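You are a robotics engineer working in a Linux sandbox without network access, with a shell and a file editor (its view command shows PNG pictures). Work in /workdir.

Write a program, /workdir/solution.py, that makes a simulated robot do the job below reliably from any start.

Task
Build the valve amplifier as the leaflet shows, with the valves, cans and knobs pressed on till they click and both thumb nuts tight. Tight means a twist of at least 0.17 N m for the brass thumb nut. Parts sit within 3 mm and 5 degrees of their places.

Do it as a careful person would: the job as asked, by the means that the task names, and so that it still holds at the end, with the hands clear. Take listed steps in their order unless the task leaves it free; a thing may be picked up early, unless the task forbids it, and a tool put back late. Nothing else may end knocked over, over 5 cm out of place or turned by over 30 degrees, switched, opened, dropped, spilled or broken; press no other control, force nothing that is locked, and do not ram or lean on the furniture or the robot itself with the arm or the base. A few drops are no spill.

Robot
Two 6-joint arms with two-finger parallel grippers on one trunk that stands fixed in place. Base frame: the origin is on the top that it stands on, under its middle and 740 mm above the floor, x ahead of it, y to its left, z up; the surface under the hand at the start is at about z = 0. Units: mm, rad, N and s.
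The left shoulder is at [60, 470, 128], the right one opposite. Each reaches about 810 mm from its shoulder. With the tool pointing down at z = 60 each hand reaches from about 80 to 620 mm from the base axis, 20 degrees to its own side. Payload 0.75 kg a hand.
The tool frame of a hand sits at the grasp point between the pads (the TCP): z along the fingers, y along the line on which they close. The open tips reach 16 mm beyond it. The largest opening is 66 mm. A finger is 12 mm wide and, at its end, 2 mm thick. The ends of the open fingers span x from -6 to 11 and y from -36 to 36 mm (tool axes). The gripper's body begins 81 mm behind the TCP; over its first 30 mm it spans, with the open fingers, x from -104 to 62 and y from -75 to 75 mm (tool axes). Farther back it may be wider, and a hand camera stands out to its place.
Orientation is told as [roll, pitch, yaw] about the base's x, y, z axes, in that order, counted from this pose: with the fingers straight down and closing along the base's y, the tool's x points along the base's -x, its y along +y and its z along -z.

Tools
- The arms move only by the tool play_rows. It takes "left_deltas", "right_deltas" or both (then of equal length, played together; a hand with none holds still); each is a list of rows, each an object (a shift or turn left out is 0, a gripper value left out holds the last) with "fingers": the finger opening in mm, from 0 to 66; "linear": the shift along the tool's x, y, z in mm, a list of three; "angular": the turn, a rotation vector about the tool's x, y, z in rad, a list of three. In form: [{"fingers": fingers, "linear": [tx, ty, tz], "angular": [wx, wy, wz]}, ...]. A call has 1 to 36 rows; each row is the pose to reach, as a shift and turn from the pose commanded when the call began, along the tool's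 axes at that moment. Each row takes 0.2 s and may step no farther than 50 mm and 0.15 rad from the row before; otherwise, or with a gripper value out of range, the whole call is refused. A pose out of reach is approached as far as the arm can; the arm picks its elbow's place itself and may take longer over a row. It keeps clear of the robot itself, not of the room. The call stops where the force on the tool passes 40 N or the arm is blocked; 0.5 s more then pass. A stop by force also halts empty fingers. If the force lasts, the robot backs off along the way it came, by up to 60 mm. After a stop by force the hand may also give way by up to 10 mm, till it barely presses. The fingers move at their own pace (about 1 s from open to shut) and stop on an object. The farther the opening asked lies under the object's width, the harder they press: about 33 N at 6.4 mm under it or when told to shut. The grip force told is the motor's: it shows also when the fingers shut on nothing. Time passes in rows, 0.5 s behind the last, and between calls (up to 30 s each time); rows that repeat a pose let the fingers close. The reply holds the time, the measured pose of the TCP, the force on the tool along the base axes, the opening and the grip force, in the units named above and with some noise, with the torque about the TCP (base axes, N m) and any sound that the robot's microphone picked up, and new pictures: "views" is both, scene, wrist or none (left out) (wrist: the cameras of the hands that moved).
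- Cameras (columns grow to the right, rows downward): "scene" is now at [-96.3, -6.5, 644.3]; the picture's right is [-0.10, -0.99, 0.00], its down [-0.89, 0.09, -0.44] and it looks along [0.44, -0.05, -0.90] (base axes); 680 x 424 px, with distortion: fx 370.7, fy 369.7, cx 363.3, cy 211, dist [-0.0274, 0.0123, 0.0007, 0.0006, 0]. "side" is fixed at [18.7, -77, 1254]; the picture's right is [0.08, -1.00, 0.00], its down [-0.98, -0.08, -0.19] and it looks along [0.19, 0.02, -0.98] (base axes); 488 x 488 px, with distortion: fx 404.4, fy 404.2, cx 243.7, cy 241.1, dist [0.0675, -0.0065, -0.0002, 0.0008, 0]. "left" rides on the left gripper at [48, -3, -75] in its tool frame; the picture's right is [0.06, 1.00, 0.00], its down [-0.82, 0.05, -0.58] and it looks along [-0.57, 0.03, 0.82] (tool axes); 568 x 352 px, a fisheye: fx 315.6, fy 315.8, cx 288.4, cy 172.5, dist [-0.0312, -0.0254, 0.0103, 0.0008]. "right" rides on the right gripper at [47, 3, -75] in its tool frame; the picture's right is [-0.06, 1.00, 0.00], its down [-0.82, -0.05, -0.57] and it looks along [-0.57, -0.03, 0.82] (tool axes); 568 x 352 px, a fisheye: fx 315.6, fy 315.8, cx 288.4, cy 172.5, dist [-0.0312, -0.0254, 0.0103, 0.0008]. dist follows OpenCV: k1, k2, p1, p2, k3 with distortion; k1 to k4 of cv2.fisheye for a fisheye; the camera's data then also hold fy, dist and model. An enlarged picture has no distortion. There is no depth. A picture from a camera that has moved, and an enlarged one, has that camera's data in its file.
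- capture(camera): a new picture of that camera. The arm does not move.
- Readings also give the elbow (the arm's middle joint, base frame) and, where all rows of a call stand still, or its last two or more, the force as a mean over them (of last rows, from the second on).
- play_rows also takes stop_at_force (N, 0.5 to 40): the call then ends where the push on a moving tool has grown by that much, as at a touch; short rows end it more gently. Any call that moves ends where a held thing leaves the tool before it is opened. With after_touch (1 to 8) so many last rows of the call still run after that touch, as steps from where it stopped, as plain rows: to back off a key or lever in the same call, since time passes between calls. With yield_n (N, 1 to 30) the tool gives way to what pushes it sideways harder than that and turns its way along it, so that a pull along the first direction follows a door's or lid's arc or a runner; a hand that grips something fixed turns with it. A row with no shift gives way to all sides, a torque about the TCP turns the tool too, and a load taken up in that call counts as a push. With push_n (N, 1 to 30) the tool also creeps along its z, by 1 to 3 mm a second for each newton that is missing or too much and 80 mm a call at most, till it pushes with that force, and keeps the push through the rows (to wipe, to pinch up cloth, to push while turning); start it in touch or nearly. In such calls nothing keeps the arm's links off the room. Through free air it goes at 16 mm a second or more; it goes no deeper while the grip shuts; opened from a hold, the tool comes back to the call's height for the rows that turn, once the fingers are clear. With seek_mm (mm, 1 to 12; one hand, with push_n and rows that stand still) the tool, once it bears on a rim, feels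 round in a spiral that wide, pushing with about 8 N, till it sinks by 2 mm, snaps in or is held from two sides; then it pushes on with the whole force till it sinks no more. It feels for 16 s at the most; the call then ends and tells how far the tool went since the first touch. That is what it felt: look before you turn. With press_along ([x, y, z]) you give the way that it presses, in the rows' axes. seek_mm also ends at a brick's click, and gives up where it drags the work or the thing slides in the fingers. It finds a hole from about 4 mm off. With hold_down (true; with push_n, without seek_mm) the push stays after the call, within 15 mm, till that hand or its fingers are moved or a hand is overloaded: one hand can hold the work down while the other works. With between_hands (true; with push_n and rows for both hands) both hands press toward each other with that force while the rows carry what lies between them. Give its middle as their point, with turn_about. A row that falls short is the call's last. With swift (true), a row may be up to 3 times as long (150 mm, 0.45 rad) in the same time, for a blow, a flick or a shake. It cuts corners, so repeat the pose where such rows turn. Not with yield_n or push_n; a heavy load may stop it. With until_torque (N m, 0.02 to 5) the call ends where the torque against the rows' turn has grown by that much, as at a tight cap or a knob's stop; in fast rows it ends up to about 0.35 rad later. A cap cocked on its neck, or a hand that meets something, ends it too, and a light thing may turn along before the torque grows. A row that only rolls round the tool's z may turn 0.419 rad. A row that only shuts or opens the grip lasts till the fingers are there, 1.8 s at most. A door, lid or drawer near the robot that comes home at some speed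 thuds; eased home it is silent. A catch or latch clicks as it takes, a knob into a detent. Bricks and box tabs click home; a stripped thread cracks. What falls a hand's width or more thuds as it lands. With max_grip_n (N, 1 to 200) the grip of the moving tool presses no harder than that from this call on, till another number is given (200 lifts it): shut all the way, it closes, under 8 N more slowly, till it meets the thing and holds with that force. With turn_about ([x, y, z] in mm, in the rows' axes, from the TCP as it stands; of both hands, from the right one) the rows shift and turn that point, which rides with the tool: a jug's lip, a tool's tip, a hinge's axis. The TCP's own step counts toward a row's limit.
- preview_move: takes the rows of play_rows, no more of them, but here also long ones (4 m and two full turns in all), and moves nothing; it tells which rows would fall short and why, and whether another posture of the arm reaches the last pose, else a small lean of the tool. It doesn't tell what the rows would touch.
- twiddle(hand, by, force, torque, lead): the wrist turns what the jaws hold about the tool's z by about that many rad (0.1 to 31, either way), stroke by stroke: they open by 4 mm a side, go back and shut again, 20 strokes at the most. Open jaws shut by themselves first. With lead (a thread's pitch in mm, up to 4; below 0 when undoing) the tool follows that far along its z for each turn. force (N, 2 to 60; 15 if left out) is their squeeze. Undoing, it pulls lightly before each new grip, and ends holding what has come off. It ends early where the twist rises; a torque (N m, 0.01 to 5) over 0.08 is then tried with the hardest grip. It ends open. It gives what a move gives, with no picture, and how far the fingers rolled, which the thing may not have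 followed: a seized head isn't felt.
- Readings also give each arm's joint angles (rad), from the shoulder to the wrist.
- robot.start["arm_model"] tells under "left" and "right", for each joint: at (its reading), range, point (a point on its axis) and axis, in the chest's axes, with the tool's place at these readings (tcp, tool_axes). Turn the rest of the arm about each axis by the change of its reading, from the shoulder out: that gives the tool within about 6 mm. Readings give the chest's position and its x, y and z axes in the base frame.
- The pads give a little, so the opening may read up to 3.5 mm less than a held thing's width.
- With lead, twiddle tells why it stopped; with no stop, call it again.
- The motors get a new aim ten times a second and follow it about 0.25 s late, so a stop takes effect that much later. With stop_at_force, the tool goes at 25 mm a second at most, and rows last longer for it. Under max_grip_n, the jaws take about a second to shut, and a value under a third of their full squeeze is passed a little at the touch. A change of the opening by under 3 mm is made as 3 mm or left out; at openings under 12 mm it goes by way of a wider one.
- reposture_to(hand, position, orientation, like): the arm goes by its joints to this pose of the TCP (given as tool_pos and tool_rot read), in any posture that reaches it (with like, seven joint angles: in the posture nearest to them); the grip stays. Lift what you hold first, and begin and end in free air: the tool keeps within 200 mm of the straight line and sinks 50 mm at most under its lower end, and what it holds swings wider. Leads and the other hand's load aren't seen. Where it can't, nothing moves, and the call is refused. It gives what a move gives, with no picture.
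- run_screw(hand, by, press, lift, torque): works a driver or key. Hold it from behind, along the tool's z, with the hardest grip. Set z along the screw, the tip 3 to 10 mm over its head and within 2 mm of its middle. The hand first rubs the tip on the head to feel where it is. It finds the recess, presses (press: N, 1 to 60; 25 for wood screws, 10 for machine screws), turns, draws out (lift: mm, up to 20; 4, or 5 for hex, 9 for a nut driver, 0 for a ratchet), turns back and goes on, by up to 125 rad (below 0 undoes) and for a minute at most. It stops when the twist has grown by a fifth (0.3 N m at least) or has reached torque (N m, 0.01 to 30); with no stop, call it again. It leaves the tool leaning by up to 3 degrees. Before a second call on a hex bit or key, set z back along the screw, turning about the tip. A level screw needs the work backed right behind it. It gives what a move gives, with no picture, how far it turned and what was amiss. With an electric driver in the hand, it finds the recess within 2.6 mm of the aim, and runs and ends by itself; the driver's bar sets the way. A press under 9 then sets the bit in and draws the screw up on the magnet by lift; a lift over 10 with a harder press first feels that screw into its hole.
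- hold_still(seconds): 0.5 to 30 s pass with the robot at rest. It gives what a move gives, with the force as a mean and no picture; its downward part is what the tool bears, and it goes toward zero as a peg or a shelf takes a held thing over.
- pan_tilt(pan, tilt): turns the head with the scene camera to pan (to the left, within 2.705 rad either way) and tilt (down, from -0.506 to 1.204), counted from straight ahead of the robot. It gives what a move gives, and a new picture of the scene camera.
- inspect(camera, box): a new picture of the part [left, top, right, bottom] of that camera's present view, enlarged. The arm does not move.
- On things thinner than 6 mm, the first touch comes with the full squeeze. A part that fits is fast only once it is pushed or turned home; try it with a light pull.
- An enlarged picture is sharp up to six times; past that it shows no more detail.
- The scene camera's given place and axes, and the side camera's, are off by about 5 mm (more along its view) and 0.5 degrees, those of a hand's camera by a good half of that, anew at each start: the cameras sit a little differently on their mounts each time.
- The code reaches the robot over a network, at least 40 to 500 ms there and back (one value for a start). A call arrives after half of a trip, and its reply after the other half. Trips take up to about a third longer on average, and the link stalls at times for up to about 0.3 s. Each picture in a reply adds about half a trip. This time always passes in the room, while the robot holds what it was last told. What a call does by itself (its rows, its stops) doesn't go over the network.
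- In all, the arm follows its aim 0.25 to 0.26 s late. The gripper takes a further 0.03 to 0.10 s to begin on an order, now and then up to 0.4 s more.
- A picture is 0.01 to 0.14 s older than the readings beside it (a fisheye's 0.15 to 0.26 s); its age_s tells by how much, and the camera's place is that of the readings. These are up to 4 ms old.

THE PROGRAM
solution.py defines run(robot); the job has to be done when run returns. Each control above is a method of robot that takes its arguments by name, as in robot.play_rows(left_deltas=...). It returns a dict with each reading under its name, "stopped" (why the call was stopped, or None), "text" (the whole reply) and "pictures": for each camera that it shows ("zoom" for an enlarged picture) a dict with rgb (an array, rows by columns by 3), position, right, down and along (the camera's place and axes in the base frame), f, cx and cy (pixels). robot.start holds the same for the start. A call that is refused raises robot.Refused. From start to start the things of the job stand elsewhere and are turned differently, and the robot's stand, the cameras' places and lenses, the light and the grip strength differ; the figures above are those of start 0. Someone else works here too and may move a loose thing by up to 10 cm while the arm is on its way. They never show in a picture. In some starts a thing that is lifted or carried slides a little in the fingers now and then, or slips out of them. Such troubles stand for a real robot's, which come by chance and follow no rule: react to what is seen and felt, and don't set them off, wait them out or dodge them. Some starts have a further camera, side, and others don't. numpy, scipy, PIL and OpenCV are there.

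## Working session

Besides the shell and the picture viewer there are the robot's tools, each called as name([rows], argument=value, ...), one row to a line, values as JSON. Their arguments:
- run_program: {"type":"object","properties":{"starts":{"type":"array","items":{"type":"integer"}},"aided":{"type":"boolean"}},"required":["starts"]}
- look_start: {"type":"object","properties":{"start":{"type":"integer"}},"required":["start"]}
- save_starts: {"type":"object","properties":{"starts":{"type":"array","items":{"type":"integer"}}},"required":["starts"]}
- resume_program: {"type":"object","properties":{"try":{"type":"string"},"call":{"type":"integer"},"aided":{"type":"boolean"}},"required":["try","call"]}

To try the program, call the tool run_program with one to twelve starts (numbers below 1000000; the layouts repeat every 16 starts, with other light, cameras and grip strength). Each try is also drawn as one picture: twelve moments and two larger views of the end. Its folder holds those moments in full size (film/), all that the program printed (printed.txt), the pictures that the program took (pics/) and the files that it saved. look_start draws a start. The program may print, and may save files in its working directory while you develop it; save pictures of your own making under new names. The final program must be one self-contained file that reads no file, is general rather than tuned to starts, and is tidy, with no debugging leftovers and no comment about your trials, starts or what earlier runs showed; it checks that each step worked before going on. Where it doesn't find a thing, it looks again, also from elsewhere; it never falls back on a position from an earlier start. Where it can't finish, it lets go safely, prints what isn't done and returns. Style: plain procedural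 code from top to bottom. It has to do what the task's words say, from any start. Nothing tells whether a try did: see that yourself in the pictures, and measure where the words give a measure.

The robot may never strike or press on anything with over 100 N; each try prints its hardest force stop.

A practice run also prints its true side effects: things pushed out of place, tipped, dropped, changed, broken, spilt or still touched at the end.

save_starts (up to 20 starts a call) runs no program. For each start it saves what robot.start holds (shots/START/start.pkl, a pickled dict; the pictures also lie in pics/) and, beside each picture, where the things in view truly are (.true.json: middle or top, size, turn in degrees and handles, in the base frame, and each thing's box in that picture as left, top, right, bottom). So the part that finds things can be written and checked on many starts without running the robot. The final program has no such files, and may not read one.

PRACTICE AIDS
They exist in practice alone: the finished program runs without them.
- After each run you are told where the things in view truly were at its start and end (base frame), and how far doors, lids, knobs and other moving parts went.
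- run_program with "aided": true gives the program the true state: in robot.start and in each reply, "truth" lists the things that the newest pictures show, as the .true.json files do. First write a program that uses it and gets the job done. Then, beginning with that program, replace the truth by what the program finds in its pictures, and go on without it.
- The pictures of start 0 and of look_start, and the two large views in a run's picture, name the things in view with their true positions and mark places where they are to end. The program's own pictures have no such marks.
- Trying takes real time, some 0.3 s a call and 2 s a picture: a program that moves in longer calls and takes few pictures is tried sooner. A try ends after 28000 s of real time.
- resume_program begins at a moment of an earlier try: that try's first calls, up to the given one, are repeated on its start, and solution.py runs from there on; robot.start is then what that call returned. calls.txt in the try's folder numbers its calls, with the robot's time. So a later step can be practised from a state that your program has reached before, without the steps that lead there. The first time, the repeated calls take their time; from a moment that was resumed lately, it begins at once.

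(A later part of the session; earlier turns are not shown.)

View /workdir/v/a.png

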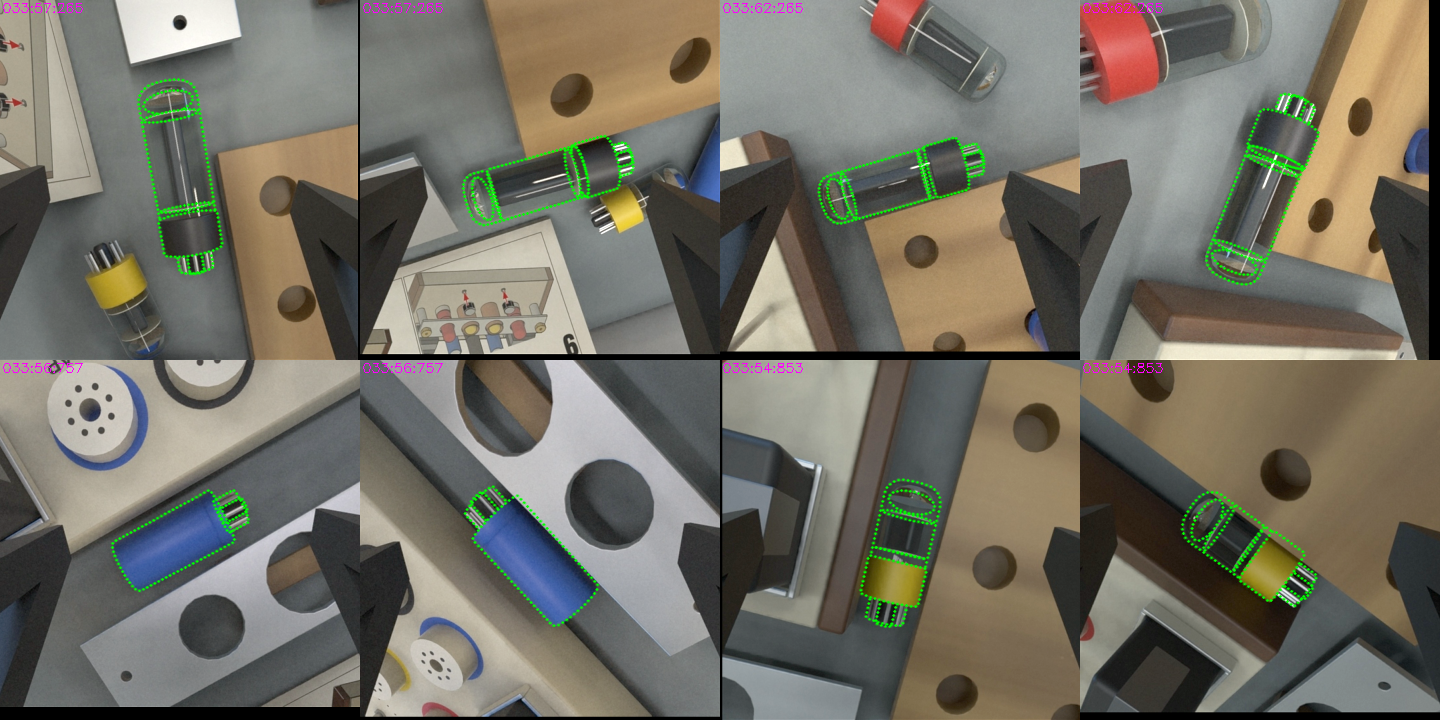

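```bash
cd /workdir && ls && wc -l src/*.py && cat build.py && cat src/10_head.py src/20_geometry.py src/30_arm.py
```

```text
__pycache__
amp.py
amp_old.py
ba.py
build.py
c1.py
c2.py
c3.py
c4.py
ch.py
data
dev.py
dv.py
e1.py
e2.py
e3.py
e4.py
e5.py
e6.py
ed.py
exp.py
g1.py
g2.py
g3.py
g4.py
g5.py
g6.py
g7.py
g8.py
g9.py
lay.py
lg.sh
mk.py
mkres.py
mont.py
mos.py
old
pans.py
pics
rep.sh
runs
sh.py
shots
solution.py
src
src_v4
start0
t1.py
t10.py
t11.py
t12.py
t13.py
t14.py
t15.py
t2.py
t3.py
t4.py
t5.py
t6.py
t7.py
t8.py
t9.py
v
vis.py
wide.py
   31 src/10_head.py
   83 src/20_geometry.py
  207 src/30_arm.py
   92 src/40_camera.py
  108 src/44_shapes.py
  152 src/46_fit.py
  179 src/48_world.py
  161 src/50_calibrate.py
  296 src/55_find.py
  362 src/60_pick.py
  203 src/70_seat.py
   88 src/90_run.py
 1962 total
import glob,sys,re
text=''.join(open(f).read() for f in sorted(glob.glob('/workdir/src/*.py')))
open('/workdir/amp.py','w').write(text)
if 'final' in sys.argv:
    open('/workdir/solution.py','w').write(''.join(l for l in text.splitlines(True) if not l.rstrip().endswith('# dev')).rstrip()+'\n')
"""Builds the valve amplifier with two soft arms.

The cameras and both arms are first calibrated against the dots on the chassis. Then each part
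is found, picked, measured in the hand, put in its place and checked, in the leaflet's order.

Lengths are in mm and angles in rad. A pose is a 4 x 4 matrix. A part's own frame has its origin
in the middle of its lower end and z pointing up along it.
"""
import contextlib
import itertools
from types import SimpleNamespace as Record

import cv2
import numpy as np
from scipy import ndimage
from scipy.optimize import least_squares
from scipy.spatial import cKDTree
from scipy.spatial.transform import Rotation

# All that the program has found out so far; run() fills it.
S = Record()


class Trouble(Exception):
    """An attempt that did not work; the text says why."""


class Hopeless(Trouble):
    """A trouble that trying again will not mend."""


# ---------------------------------------------------------------- geometry

X, Y, Z = range(3)


def shift(x=0.0, y=0.0, z=0.0):
    offset = np.stack(np.broadcast_arrays(x, y, z), -1)
    pose = np.tile(np.eye(4), offset.shape[:-1] + (1, 1))
    pose[..., :3, 3] = offset
    return pose


def turn(axis, angle):
    i, j = (axis + 1) % 3, (axis + 2) % 3
    pose = np.tile(np.eye(4), np.shape(angle) + (1, 1))
    pose[..., i, i] = pose[..., j, j] = np.cos(angle)
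    pose[..., j, i] = np.sin(angle)
    pose[..., i, j] = -np.sin(angle)
    return pose


def frame(axes, origin):
    pose = np.eye(4)
    pose[:3, :3], pose[:3, 3] = axes, origin
    return pose


def from_vector(v):
    """The pose for a shift (first three numbers) and a rotation vector (last three)."""
    return frame(cv2.Rodrigues(np.array(v[3:], float))[0], v[:3])


def to_vector(pose):
    return np.concatenate([pose[..., :3, 3], Rotation.from_matrix(pose[..., :3, :3]).as_rotvec()], -1)


def inverse(pose):
    return np.linalg.inv(pose)


def apply(pose, points):
    """Points given in the frame of a pose (or of several), in the outer frame."""
    points = np.asarray(points, float)
    origin = pose[..., :3, 3] if points.ndim == 1 else pose[..., None, :3, 3]
    return points @ np.swapaxes(pose[..., :3, :3], -1, -2) + origin


def length(v):
    return np.sqrt(np.einsum("...i,...i", v, v))


def unit(v):
    return v / np.maximum(length(v), 1e-9)[..., None]


def wrap(angle):
    return (angle + np.pi) % (2 * np.pi) - np.pi


def heading(v):
    return np.arctan2(v[..., 1], v[..., 0])


def circle(radius, z, angles):
    return np.stack(np.broadcast_arrays(radius * np.cos(angles), radius * np.sin(angles), z), -1)


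def around(count):
    return np.arange(count) * 2 * np.pi / count


def grid(low, high, step, z=0.0):
    steps = np.broadcast_to(step, 2)
    x, y = np.meshgrid(*(np.arange(a, b + 1e-6, s) for a, b, s in zip(low, high, steps)), indexing="ij")
    return np.stack([x, y, np.full(x.shape, float(z))], -1)


def between(a, b, shares):
    """Poses on the straight way from a to b."""
    step = to_vector(inverse(a) @ b)
    return np.array([a @ from_vector(step * share) for share in shares])


# ---------------------------------------------------------------- the arms

LEFT, RIGHT = "left", "right"
SHOULDER = {LEFT: (60, 470, 128), RIGHT: (60, -470, 128)}
UPPER_ARM, CRANK, FOREARM, WRIST_TO_TCP = 305.94, 0.1974, 300.0, 199.8
LOWEST = np.array([-2.6, -1.5, 0.42, -2.3, 0.3, -2.98])  # clear of the stops and of singular postures
HIGHEST = np.array([2.6, 1.17, 2.95, 2.3, 2.14, 2.98])
PARKED = np.array([0.0, -0.6, 1.85, 0.0, 1.85, 0.0])
DOWN = turn(Y, np.pi)
# Friction leaves each joint short of its aim. It lags by USUAL_LAG when it goes the way of the
# sign of DEAD_BAND, as it does on the way down, and by DEAD_BAND less when it goes the other way.
DEAD_BAND = np.array([0.007, 0.028, 0.013, 0.01, -0.01, 0.008])
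USUAL_LAG = np.array([0.0035, -0.002, 0.001, 0.005, -0.005, 0.004])
RUN_UP = np.array([0.008, 0.022, 0.012, 0.01, -0.01, 0.008])
STIFFNESS = np.array([135, 280, 390, 65, 105, 5]) * 1000.0  # N mm for each rad of lag


def links(hand, q):
    """The frames of the elbow, the wrist and the tool for these joint angles."""
    elbow = shift(*SHOULDER[hand]) @ turn(Z, q[..., 0]) @ turn(Y, q[..., 1] + CRANK) @ shift(z=UPPER_ARM)
    wrist = elbow @ turn(Y, q[..., 2] - CRANK) @ shift(z=FOREARM)
    tool = wrist @ turn(Z, q[..., 3]) @ turn(Y, q[..., 4]) @ turn(Z, q[..., 5]) @ shift(z=WRIST_TO_TCP)
    return elbow, wrist, tool


def solve_joints(hand, pose):
    """Joint angles for a tool pose, elbow up; NaN where it is too far."""
    centre = pose[..., :3, 3] - WRIST_TO_TCP * pose[..., :3, 2] - SHOULDER[hand]
    far = length(centre)
    with np.errstate(invalid="ignore"):
        bend = np.arccos((far ** 2 - UPPER_ARM ** 2 - FOREARM ** 2) / (2 * UPPER_ARM * FOREARM))
    lean = np.arccos(centre[..., 2] / far) - np.arctan2(FOREARM * np.sin(bend), UPPER_ARM + FOREARM * np.cos(bend))
    rest = turn(Y, -lean - bend) @ turn(Z, -heading(centre)) @ pose
    return np.stack([heading(centre), lean - CRANK, bend + CRANK, np.arctan2(rest[..., 1, 2], rest[..., 0, 2]),
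                     np.arccos(np.clip(rest[..., 2, 2], -1, 1)), np.arctan2(rest[..., 2, 1], -rest[..., 2, 0])], -1)


def tool_pose(hand, motors):
    """Where the tool truly is at these motor readings."""
    arm = S.arms[hand]
    return arm.base @ links(hand, motors + arm.offsets)[2]


def motors_for(hand, pose):
    arm = S.arms[hand]
    return wrap(solve_joints(hand, inverse(arm.base) @ pose) - arm.offsets)


def joint_room(motors):
    """How far the nearest joint is from its limit; below zero where the pose is out of reach."""
    return np.nan_to_num(np.minimum(motors - LOWEST, HIGHEST - motors).min(-1), nan=-1.0)


def stretch(hand, motors):
    """How far the wrist is from the shoulder's upright axis; close to it the arm's place is badly known."""
    return length(links(hand, motors)[1][..., :2, 3] - SHOULDER[hand][:2])


def other_than(hand):
    return RIGHT if hand == LEFT else LEFT


def read_pose(hand):
    axes = Rotation.from_euler("xyz", S.now[hand + "_tool_rot"]).as_matrix()
    return frame(axes @ DOWN[:3, :3], S.now[hand + "_tool_pos"])


def motors_now(hand):
    return solve_joints(hand, read_pose(hand))


def tool_now(hand):
    return tool_pose(hand, motors_now(hand))


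def opening(hand):
    return S.now[hand + "_gripper_width"]


def act(name, **arguments):
    """One call to the robot; keeps its readings."""
    try:
        reply = getattr(S.robot, name)(**arguments)
    except S.robot.Refused as refusal:
        raise Trouble(f"the robot refused a call: {refusal}") from None
    if "left_tool_pos" in reply:
        S.now = reply
    S.clicks += any(sound in line for line in reply["text"].splitlines() if line.startswith("heard") for sound in ("snap", "click"))
    return reply


def rows_to(hand, aims):
    return [{"linear": v[:3].tolist(), "angular": v[3:].tolist()} for v in to_vector(inverse(S.arms[hand].aim) @ aims)]


def play(hand, aims, fingers=None, **options):
    """One call of rows; aims are poses as the motors read them. Tells whether all were played."""
    arm, rows = S.arms[hand], rows_to(hand, aims)
    if fingers is not None:
        rows[0]["fingers"] = float(fingers)
    reply = act("play_rows", **{hand + "_deltas": rows}, **options)
    arm.aim = aims[-1]
    played = not reply["stopped"] and "out of reach" not in reply["text"]
    if not played or "push_n" in options:
        lose_aim(hand)
    if arm.held and "left the tool" in str(reply["stopped"]):
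        lose_hold(hand)
    return played


def lose_hold(hand):
    held, S.arms[hand].held = S.arms[hand].held, None
    S.lost_at = (tool_now(hand) @ held.pose)[:3, 3]
    raise Trouble(f"the {held.kind.name} slipped out of the {hand} hand")


def lose_aim(hand):
    """After a stop or a push the commanded pose is only known to be near the measured one."""
    arm = S.arms[hand]
    arm.goal, arm.backwards, arm.aim_known = motors_now(hand), np.zeros(6), False
    arm.aim = links(hand, arm.goal + arm.lag)[2]


def reset_aim(hand):
    """In free air, command a known pose again. Where the robot refuses, the estimate has to do for the next move."""
    arm = S.arms[hand]
    if not arm.aim_known:
        lose_aim(hand)
        angles = Rotation.from_matrix((arm.aim @ DOWN)[:3, :3]).as_euler("xyz")
        with contextlib.suppress(Trouble):
            act("reposture_to", hand=hand, position=arm.aim[:3, 3].tolist(), orientation=angles.tolist(),
                like=list(S.now[hand + "_joint angles"]))
            arm.aim_known = True


def follow(hand, waypoints, step=45.0, **options):
    """Go by the joints through these motor angles, about `step` mm a row, making up for friction."""
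    arm = S.arms[hand]
    aims, last = [], solve_joints(hand, arm.aim)
    for goal in waypoints:
        arm.backwards = np.where(abs(goal - arm.goal) > 2e-4, (goal - arm.goal) * DEAD_BAND < 0, arm.backwards)
        ends = np.array([arm.goal, goal]) + arm.lag - DEAD_BAND * arm.backwards
        fine = links(hand, np.linspace(*ends, 13))[2]
        moves = to_vector(inverse(fine[:-1]) @ fine[1:])
        count = int(12 * max(length(moves[:, :3]).max() / step, length(moves[:, 3:]).max() / 0.135)) + 1
        rows = np.linspace(*ends, count + 1)[1:]
        jump = to_vector(inverse(links(hand, last)[2]) @ links(hand, rows[0])[2])
        if length(jump[:3]) > 49 or length(jump[3:]) > 0.145:
            aims.append((last + rows[0]) / 2)
        aims += list(rows)
        arm.goal, last = goal, rows[-1]
    poses = links(hand, np.array(aims))[2]
    return all(play(hand, poses[first:first + 36], **options) for first in range(0, len(poses), 36))


def set_fingers(hand, width, **options):
    return play(hand, S.arms[hand].aim[None], fingers=width, **options)


def tool_goal(hand):
    return tool_pose(hand, S.arms[hand].goal)


def slide(hand, end, step=12.0, **options):
    """Move the tool in a straight line to a pose."""
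    way = to_vector(inverse(tool_goal(hand)) @ end)
    count = int(max(length(way[:3]) / step, length(way[3:]) / 0.1)) + 1
    motors = motors_for(hand, between(tool_goal(hand), end, np.linspace(0, 1, count + 1)[1:]))
    if joint_room(motors).min() < -0.12:
        raise Trouble("a straight move is out of reach")
    return follow(hand, [*motors, motors[-1]], **options)


def learn_lag(hand):
    """Make up for most of a clear miss, and for less of a small one, which may be chance."""
    arm = S.arms[hand]
    share = np.interp(length(tool_now(hand)[:3, 3] - tool_goal(hand)[:3, 3]), (1, 3), (0.45, 0.85))
    arm.lag = np.clip(arm.lag + share * (arm.goal - motors_now(hand)), USUAL_LAG - 0.05, USUAL_LAG + 0.05)


def settle(hand, pose, within=0.8):
    """Bring the tool exactly to a pose in free air, learning how far each joint lags."""
    goal = motors_for(hand, pose)
    if joint_room(goal) < -0.1:
        raise Trouble("the place is out of reach")
    reset_aim(hand)
    for _ in range(4):
        if not follow(hand, goal - np.outer((1, 1, 0.5, 0.15, 0, 0), RUN_UP)) or length(S.now[hand + "_contact_force"]) > 22:
            raise Trouble("the hand met something on its way")
        note("   settle", hand, tool_now(hand)[:3, 3] - pose[:3, 3], 1000 * (goal - motors_now(hand)))  # dev
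        learn_lag(hand)
        if length(tool_now(hand)[:3, 3] - pose[:3, 3]) < within:
            break


def reach_in(hand, pose):
    """Slide the open fingers on to a pose, stopping at a touch. Tells whether they got there."""
    for _ in range(3):
        free = slide(hand, pose, stop_at_force=12)
        miss = to_vector(inverse(pose) @ tool_now(hand))[:3]
        note("reached", miss, free)  # dev
        if not free or length(miss) < 3:
            break
        learn_lag(hand)
    return miss[2] > -4.5
```

```bash
cd /workdir && cat src/40_camera.py src/44_shapes.py src/46_fit.py
```

```text
# ---------------------------------------------------------------- cameras

SCENE = "scene"
WORK_AREA = [(20, -480, 0), (20, 380, 0), (720, -600, 60), (720, 420, 60), (150, -560, 60), (150, 420, 60)]


def given_pose(picture):
    u, _, v = np.linalg.svd(np.column_stack([picture["right"], picture["down"], picture["along"]]))
    return frame(u @ v, picture["position"])


def camera_pose(camera, given=None):
    """The true pose of a camera: now, or when it was said to be at `given`."""
    if camera == SCENE:
        return S.scene_pose
    arm = S.arms[camera]
    motors = motors_now(camera) if given is None else solve_joints(camera, given @ inverse(arm.given_mount))
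    return tool_pose(camera, motors) @ arm.mount


def raw_pixels(camera, rays):
    """Where rays in a camera's frame fall in its plain, distorted picture."""
    lens = S.robot.start["pictures"][camera]
    off_axis = np.maximum(length(rays[:, :2]), 1e-9)
    angle = np.arctan2(off_axis, rays[:, 2])
    radius = angle if lens.get("model") == "fisheye" else np.tan(np.minimum(angle, 1.05))
    radius = radius * (1 + lens["dist"][0] * radius ** 2 + lens["dist"][1] * radius ** 4)
    return rays[:, :2] * (lens["f"] * radius / off_axis)[:, None] + (lens["cx"], lens["cy"])


def box_round(camera, points):
    """The part of a camera's picture that holds these points."""
    pixels = raw_pixels(camera, apply(inverse(camera_pose(camera)), points))
    size = S.robot.start["pictures"][camera]["rgb"].shape[1::-1]
    return np.clip(pixels.min(0), 0, size), np.clip(pixels.max(0), 0, size)


def enlarge(camera, low, high):
    if (high - low).min() < 8:
        raise Trouble(f"the place is out of the {camera} camera's view")
    box = [int(v) for v in (*np.floor(low), *np.ceil(high))]
    picture = act("inspect", camera=camera, box=box)["pictures"]["zoom"]
    given = given_pose(picture)
    return Record(camera=camera, rgb=picture["rgb"], f=picture["f"], centre=np.array([picture["cx"], picture["cy"]]),
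                  given=given, pose=camera_pose(camera, given), hidden_by=hand_hulls(camera))


def look(camera, points):
    """An enlarged picture that shows these points."""
    return enlarge(camera, *box_round(camera, np.asarray(points, float)))


def panorama(points, tiles=3, f=1000.0):
    """One sharp picture from the scene camera, put together from enlarged ones."""
    low, high = box_round(SCENE, np.asarray(points, float))
    size = (high - low) / tiles
    parts = [enlarge(SCENE, np.maximum(low + size * cell - 2, low), np.minimum(low + size * np.add(cell, 1) + 2, high))
             for cell in np.ndindex(tiles, tiles)]
    corners = np.array([(np.array([(0, 0), p.rgb.shape[1::-1]]) - p.centre) * f / p.f for p in parts]).reshape(-1, 2)
    centre = -np.floor(corners.min(0))
    width, height = np.ceil(corners.max(0) + centre).astype(int)
    rgb = np.zeros((height, width, 3), np.uint8)
    for part in parts:
        scale = f / part.f
        matrix = np.column_stack([scale * np.eye(2), centre - scale * part.centre])
        warped = cv2.warpAffine(part.rgb, matrix, (width, height))
        shown = cv2.warpAffine(np.uint8(part.rgb.any(-1)), matrix, (width, height), flags=cv2.INTER_NEAREST)
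        inside = cv2.erode(shown, np.ones((3, 3))) > 0
        rgb[inside] = warped[inside]
    return Record(camera=SCENE, rgb=rgb, f=f, centre=centre, pose=S.scene_pose, hidden_by=[])


def project(view, points, pose=None):
    local = apply(inverse(view.pose if pose is None else pose), points)
    return view.f * local[..., :2] / np.maximum(local[..., 2:], 1.0) + view.centre


def on_level(view, pixels, z):
    """The points at height z that these pixels show."""
    flat = (np.asarray(pixels, float) - view.centre) / view.f
    rays = np.concatenate([flat, np.ones_like(flat[..., :1])], -1) @ view.pose[:3, :3].T
    return view.pose[:3, 3] + rays * ((z - view.pose[2, 3]) / np.minimum(rays[..., 2:], -1e-3))


def pixels_per_mm(view, point):
    return view.f / max(apply(inverse(view.pose), point)[2], 1.0)


def cube(centre, half):
    return np.asarray(centre, float) + np.multiply(half, 2 * np.array(list(np.ndindex(2, 2, 2))) - 1)


# ---------------------------------------------------------------- what the parts look like

ANY, RED, YELLOW, BLUE, BLACK, COPPER, BRASS, GREY, PAPER, DARK = range(10)
# Each colour's log(red / green), log(blue / green) and log(brightness) against the chassis's
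# plate: the middles, then the spreads.
COLOURS = {RED: ((0.9, 0.06, -1.0), (0.4, 0.2, 0.9)), YELLOW: ((0.12, -1.15, -0.6), (0.15, 0.55, 0.9)),
           BLUE: ((-0.38, 0.75, -0.85), (0.28, 0.33, 0.9)), BLACK: ((-0.06, 0.12, -1.7), (0.25, 0.25, 0.75)),
           COPPER: ((0.42, -0.27, -0.85), (0.2, 0.2, 0.9)), BRASS: ((0.21, -0.92, -1.0), (0.13, 0.35, 1.3)),
           GREY: ((-0.07, 0.15, -0.4), (0.13, 0.13, 1.2)), PAPER: ((0, 0.05, 0.05), (0.12, 0.2, 0.35)),
           DARK: ((0.2, -0.2, -2.2), (1.5, 1.5, 1.0))}
UP, UNDER = (0, 0, 1), (0, 0, -1)


def piece(points, colour=ANY, weight=1.0, facing=None, solid=False):
    """A convex piece of a thing. A flat one shows only from the side that it is facing."""
    return Record(points=np.asarray(points, float), colour=colour, weight=weight, facing=facing, solid=solid)


def disc(radius, z, x=0.0, y=0.0):
    return circle(radius, z, around(32)) + (x, y, 0)


def drum(radius, low, high, rounding=0.0):
    bends = np.linspace(0, np.pi / 2, 5 if rounding else 1)
    return np.concatenate([disc(radius, low)] + [disc(radius - rounding * (1 - np.cos(a)), high - rounding * (1 - np.sin(a)))
                                                 for a in bends])


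def rounded_block(half, rounding):
    ball = unit(np.array([p for p in np.ndindex(3, 3, 3) if p != (1, 1, 1)]) - 1.0)
    return (cube((0, 0, half[2]), np.subtract(half, rounding))[:, None] + rounding * ball).reshape(-1, 3)


def part_kind(name, shape, half, height, mark, sign, grip, width=None, plugs_in=False, most_tilt=np.pi):
    """At the point `mark` a part shows its `sign`: a colour, or rings of these radii.
    For fitting it is held from above at the height `grip`, where it is `width` wide."""
    return Record(name=name, shape=shape, half=np.broadcast_to(half, 2), is_round=np.isscalar(half), height=height,
                  mark=np.array(mark, float), sign=sign, grip=grip, width=width or 2 * np.min(half), plugs_in=plugs_in,
                  most_tilt=most_tilt, corners=np.concatenate([part.points for part in shape]))


def plug():
    return [piece(drum(9.3, 2, 13), ANY, 0.4), piece(drum(4, 0, 13), ANY, 0.4)]


def valve(name, colour, radius, height):
    glass = radius - 0.9
    dome = np.concatenate([disc((glass - 2.2) * np.cos(a), height - 8.7 + 4.8 * np.sin(a)) for a in np.linspace(-1.3, 1.3, 7)])
    shape = [piece(drum(radius, 13, 31.5, 0.8), colour, 1.6, solid=True), piece(drum(glass, 31.5, height, 7.5), ANY, 0.5),
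             piece(disc(radius, 13), colour, 0.5, UNDER), piece(disc(radius - 0.5, 31.5), ANY, 0.5, UP), piece(dome, ANY, 0.5, solid=True),
             *(piece(disc(glass - 0.7, z), ANY, 0.4, solid=True) for z in (36, height - 15.5))] + plug()
    return part_kind(name, shape, radius, height, (0, 0, 22), colour, height - 12, 2 * glass, plugs_in=True)


def tube(radius, bore, low, high, colour, inside):
    return [piece(drum(radius, low, high), colour), piece(disc(radius, high), colour, 1.0, UP),
            piece(disc(bore, high), inside, 1.0 + 4 / bore, UP), piece(disc(bore, 0), inside, 1.0, UNDER)]


RECTIFIER = valve("rectifier valve", BLACK, 16, 99)
POWER_VALVE = valve("power valve", RED, 15.5, 89)
INPUT_VALVE = valve("input valve", YELLOW, 14.5, 69)
CAN = part_kind("capacitor can", [piece(drum(15, 13, 71, 1.5), BLUE, solid=True), piece(disc(12, 71), GREY, 0.7, UP)] + plug(),
                15, 71, (0, 0, 38), BLUE, 59, plugs_in=True)
SHIELD = part_kind("valve shield", tube(20, 17.7, 0, 66, COPPER, ANY), 20, 66, (0, 0, 22), COPPER, 60, most_tilt=np.pi / 2)
SPACER = part_kind("guard spacer", tube(10, 2.9, 0, 52, GREY, DARK), 10, 52, (0, 0, 52), (2.9, 10), 48, most_tilt=np.pi / 2)
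NUT = part_kind(
    "thumb nut",
    [piece(drum(12.2, 5, 14, 0.6), BRASS, solid=True), piece(disc(11.7, 14), BRASS, 0.7, UP), piece(disc(2.75, 14), ANY, 2.0, UP),
     piece(drum(6.3, 0, 5), BRASS, 0.7), piece(disc(11.7, 5), BRASS, 0.7, UNDER), piece(disc(2.75, 0), ANY, 2.0, UNDER)],
    12.2, 14, (0, 0, 12), BRASS, 19)
KNOB = part_kind("knob", [piece(drum(13.7, 0, 18, 1.0), BLACK), piece(disc(12.2, 18), GREY, 1.0, UP)], 13.7, 18, (0, 0, 18), (12.2,), 19)
TRANSFORMER = part_kind(
    "output transformer",
    [piece(rounded_block((26, 23, 25), 4), BLACK), piece(cube((0, 0, 50), (26, 10, 0)), GREY, 1.0, UP),
     *(piece(cube((side * 26, 0, 35), (0, 10, 15)), GREY, 0.7, (side, 0, 0)) for side in (-1, 1))],
    (26, 23), 50, (0, 0, 15), BLACK, 42)
GUARD = part_kind(
    "valve guard",
    [piece(cube((0, 0, 5), (156, 28, 0)), GREY, 0.6, UP),
     *(piece(disc(radius, 5, side * x), ANY, 1.0, UP) for radius, x in ((21.4, 30), (17.9, 88), (3, 143)) for side in (-1, 1))],
    (156, 28), 5, (30, 0, 5), (21.4,), 8, most_tilt=0.3)
KINDS = (TRANSFORMER, RECTIFIER, CAN, POWER_VALVE, INPUT_VALVE, SHIELD, SPACER, GUARD, NUT, KNOB)
LEAFLET_HALF, LEAFLET_SLANT, LEAFLET_LEAN = 214, 292, 0.61
GUARD_REST_Z = 16.0

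# The chassis's frame lies on the table under its middle, x along it and y towards its back.
CHASSIS_HALF = (172, 100)
PLATE_Z, SOCKET_Z, STUD_TOP, SHAFT_TOP = 45.0, 59.5, 114.0, 58.0
FRONT_ROW, BACK_ROW = -8, 62
SOCKETS = np.array([(x, FRONT_ROW, SOCKET_Z) for x in (-88, -30, 30, 88)] + [(x, BACK_ROW, SOCKET_Z) for x in (-52, 0, 52)])
PIN_HOLES = np.concatenate([socket + circle(8.73, 0, around(8)) for socket in SOCKETS])
DIAL_DOTS = np.concatenate([circle(18.77, PLATE_Z, np.radians(np.linspace(-45, 225, 11))) + (x, -71.1, 0)
                            for x in (-49.4, 49.4)])
DOTS = np.concatenate([PIN_HOLES, DIAL_DOTS])


def pair(kind, x, y, z):
    return [(kind, shift(side * x, y, z)) for side in (-1, 1)]


# The leaflet's steps in their order: each part's kind and its seat on the chassis.
STEPS = (pair(TRANSFORMER, 119, 61, PLATE_Z) + [(RECTIFIER, shift(0, BACK_ROW, 46.5))] + pair(CAN, 52, BACK_ROW, 46.5)
         + pair(POWER_VALVE, 88, FRONT_ROW, 46.5) + pair(INPUT_VALVE, 30, FRONT_ROW, 46.5) + pair(SHIELD, 30, FRONT_ROW, PLATE_Z)
         + pair(SPACER, 143, FRONT_ROW, PLATE_Z) + [(GUARD, shift(0, FRONT_ROW, 97))] + pair(NUT, 143, FRONT_ROW, 102)
         + pair(KNOB, 50, -72, 47.5))


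# ---------------------------------------------------------------- fitting shapes to pictures

DIRECTIONS = 12


def tint_of(rgb):
    red, green, blue = np.log(np.moveaxis(rgb, -1, 0) + np.float32(0.04))
    return np.stack([red - green, blue - green, (red + green + blue) / 3], -1)


def patch(view, points, detail):
    """The part of a view round these points, at most `detail` pixels a mm, as edge and colour maps."""
    pixels = project(view, points)
    size = view.rgb.shape[1::-1]
    low, high = np.clip(pixels.min(0), 0, size).astype(int), np.clip(pixels.max(0) + 1, 0, size).astype(int)
    scale = pixels_per_mm(view, np.mean(points, 0))
    shrink = min(1.0, detail / scale)
    if (high - low).min() * shrink < 8:
        return None
    crop = view.rgb[low[1]:high[1], low[0]:high[0]]
    rgb = cv2.resize(np.float32(crop / S.white[view.camera]), None, fx=shrink, fy=shrink, interpolation=cv2.INTER_AREA)
    smooth = cv2.GaussianBlur(rgb, (0, 0), 0.9)
    down, across = np.gradient(smooth, axis=(0, 1))
    xx, xy, yy = (across * across).sum(-1), (across * down).sum(-1), (down * down).sum(-1)
    slopes = np.array([np.sqrt(abs(xx * c * c + 2 * xy * c * s + yy * s * s))
                       for c, s, _ in circle(1, 0, around(DIRECTIONS) / 2).astype(np.float32)])
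    edges = np.maximum(slopes - np.roll(slopes, DIRECTIONS // 2, 0) - 0.004, 0)
    edges *= cv2.erode(np.uint8(rgb.any(-1)), np.ones((7, 7)))
    part = Record(camera=view.camera, pose=view.pose, f=view.f * shrink, centre=(view.centre - low + 0.5) * shrink - 0.5,
                  scale=scale * shrink, edges=edges / (edges + 0.012), tint=tint_of(smooth))
    part.covers = [silhouette(part, points) for points in view.hidden_by]
    return part


def likeness(tint, colour):
    """From 0 to 1: how well these tints match a colour."""
    if colour == ANY:
        return np.ones(tint.shape[:-1], np.float32)
    middle, spread = np.float32(COLOURS[colour])
    return 1 / (1 + (((tint - middle) / spread) ** 2).sum(-1) ** 2)


def hull_of(pixels):
    return cv2.convexHull(np.float32(pixels), returnPoints=False)[:, 0]


def silhouette(view, points):
    pixels = project(view, points)
    return pixels[hull_of(pixels)]


def sides_of(corners):
    return np.concatenate([corners[1:], corners[:1]]) - corners


def within(pixels, corners, margin=0.0):
    """Which pixels lie inside a convex hull by more than the margin."""
    inward = unit(sides_of(corners))[:, ::-1] * (-1, 1)
    return (inward @ pixels.T - (corners * inward).sum(1)[:, None]).min(0) > margin


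def outline(view, pieces, pose, spacing=2.5):
    """Points on the edges that a thing shows, with each one's inward direction in the picture."""
    eye = apply(inverse(pose), view.pose[:3, 3])
    shown = []
    for part in pieces:
        middle = part.points.mean(0)
        if part.facing is None or unit(eye - middle) @ part.facing > 0.12:
            pixels = project(view, apply(pose, part.points))
            ring = hull_of(pixels)
            shown.append((part, length(eye - middle), part.points[ring], pixels[ring]))
    rows = [np.zeros((0, 8))]
    for part, far, corners, pixels in shown:
        sides = sides_of(pixels)
        marks = np.append(0, length(sides).cumsum())
        count = int(marks[-1] * far / view.f / spacing) + 4
        at = (np.arange(count) + 0.5) * marks[-1] / count
        side = np.searchsorted(marks, at) - 1
        share = ((at - marks[side]) / np.diff(marks)[side])[:, None]
        rows.append(np.column_stack([corners[side] + share * sides_of(corners)[side], unit(sides[side])[:, ::-1] * (-1, 1),
                                     np.full((count, 3), (part.colour, part.weight, far))]))
    rows = np.concatenate(rows)
    seen = project(view, apply(pose, rows[:, :3]))
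    clear = ((seen > 2) & (seen < np.array(view.tint.shape[1::-1]) - 3)).all(1)
    for far, cover in [(-1, cover) for cover in view.covers] + [(far, pixels) for part, far, _, pixels in shown if part.solid]:
        clear &= (rows[:, 7] <= far) | ~within(seen, cover, -1.0)
    rows = rows[clear]
    return Record(points=rows[:, :3], inward=rows[:, 3:5], colours=rows[:, 5].astype(int), weights=rows[:, 6],
                  direction=np.round(heading(rows[:, 3:5]) * DIRECTIONS / np.pi).astype(int) % DIRECTIONS)


def inset(view):
    """How many pixels inside an edge its colour is read."""
    return 1.6 + 0.3 * view.scale


def nearest_pixel(image, pixels):
    height, width = image.shape[:2]
    return np.clip((pixels[..., 1] + 0.5).astype(int), 0, height - 1), np.clip((pixels[..., 0] + 0.5).astype(int), 0, width - 1)


def rough_scores(view, pieces, pose, shifts):
    """How well a pose fits a picture after each of many shifts, give or take a millimetre or two."""
    if not hasattr(view, "wide_edges"):
        view.wide_edges = np.array([cv2.blur(cv2.dilate(e, np.ones((3, 3))), (3, 3)) for e in view.edges])
        view.likeness = np.array([likeness(view.tint, colour) for colour in range(len(COLOURS) + 1)])
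    line = outline(view, pieces, pose, 4.0)
    back = inverse(view.pose)
    local = np.float32(apply(back @ pose, line.points)) + np.float32(shifts @ back[:3, :3].T)[:, None]
    pixels = local[..., :2] * (np.float32(view.f) / np.maximum(local[..., 2:], 1)) + np.float32(view.centre)
    edge = view.wide_edges[(line.direction, *nearest_pixel(view.tint, pixels))]
    colour = view.likeness[(line.colours, *nearest_pixel(view.tint, pixels + np.float32((inset(view) + 1) * line.inward)))]
    return (edge * (0.2 + 0.8 * colour)) @ line.weights / (line.weights.sum() + 3)


def edge_offsets(view, line, pose, reach):
    """For each outline point: how far inward the matching edge lies, and how sure that is."""
    steps = np.arange(-int(3 * reach) - 2, int(3 * reach) + 3)
    pixels = project(view, apply(pose, line.points))[:, None] + steps[:, None] * line.inward[:, None]
    layers = np.broadcast_to(line.direction[:, None], pixels.shape[:2])
    edge = ndimage.map_coordinates(view.edges, [layers, pixels[..., 1], pixels[..., 0]], order=1)
    before, here, after = edge[:, :-2], edge[:, 1:-1], edge[:, 2:]
    offsets = steps[1:-1] + np.clip(0.5 * (after - before) / np.maximum(2 * here - before - after, 1e-6), -0.5, 0.5)
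    sure = here * (here > before) * (here >= after) * np.exp(-0.5 * (offsets / reach) ** 2)
    tint = view.tint[nearest_pixel(view.tint, pixels[:, 1:-1] + inset(view) * line.inward[:, None])]
    for colour in np.unique(line.colours):
        sure[line.colours == colour] *= 0.2 + 0.8 * likeness(tint[line.colours == colour], colour)
    return (sure ** 2 * offsets).sum(1) / ((sure ** 2).sum(1) + 1e-9), sure.max(1, initial=0)


def refine(views, pieces, start, pivot, doubt, reaches=(2.0, 1.5, 1.0, 0.7, 0.5, 0.3, 0.3)):
    """Fit a pose to the edges in these patches. Gives it with a score from 0 to 1 for each patch.

    `doubt` tells how far the pose may be off: a shift and a turn in the frame `pivot`."""
    change, pose, local = np.zeros(6), start, inverse(pivot) @ start
    for reach in reaches:
        nudged = pivot @ np.array([from_vector(change + d) for d in np.diag([1e-3] * 6)]) @ local
        normal, pull, scores = np.diag(np.power(doubt, -2.0)), -change * np.power(doubt, -2.0), []
        for view in views:
            line = outline(view, pieces, pose)
            spread = max(reach * view.scale, 0.9)
            offsets, sure = edge_offsets(view, line, pose, spread)
            moves = project(view, apply(nudged, line.points)) - project(view, apply(pose, line.points))
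            slopes = (moves * line.inward).sum(-1) / 1e-3
            weights = sure * line.weights / spread ** 2
            normal, pull = normal + (slopes * weights) @ slopes.T, pull + slopes @ (weights * offsets)
            scores.append(sure @ line.weights / (line.weights.sum() + 5))
        change = change + np.linalg.solve(normal, pull)
        pose = pivot @ from_vector(change) @ local
    return pose, np.array(scores)
```

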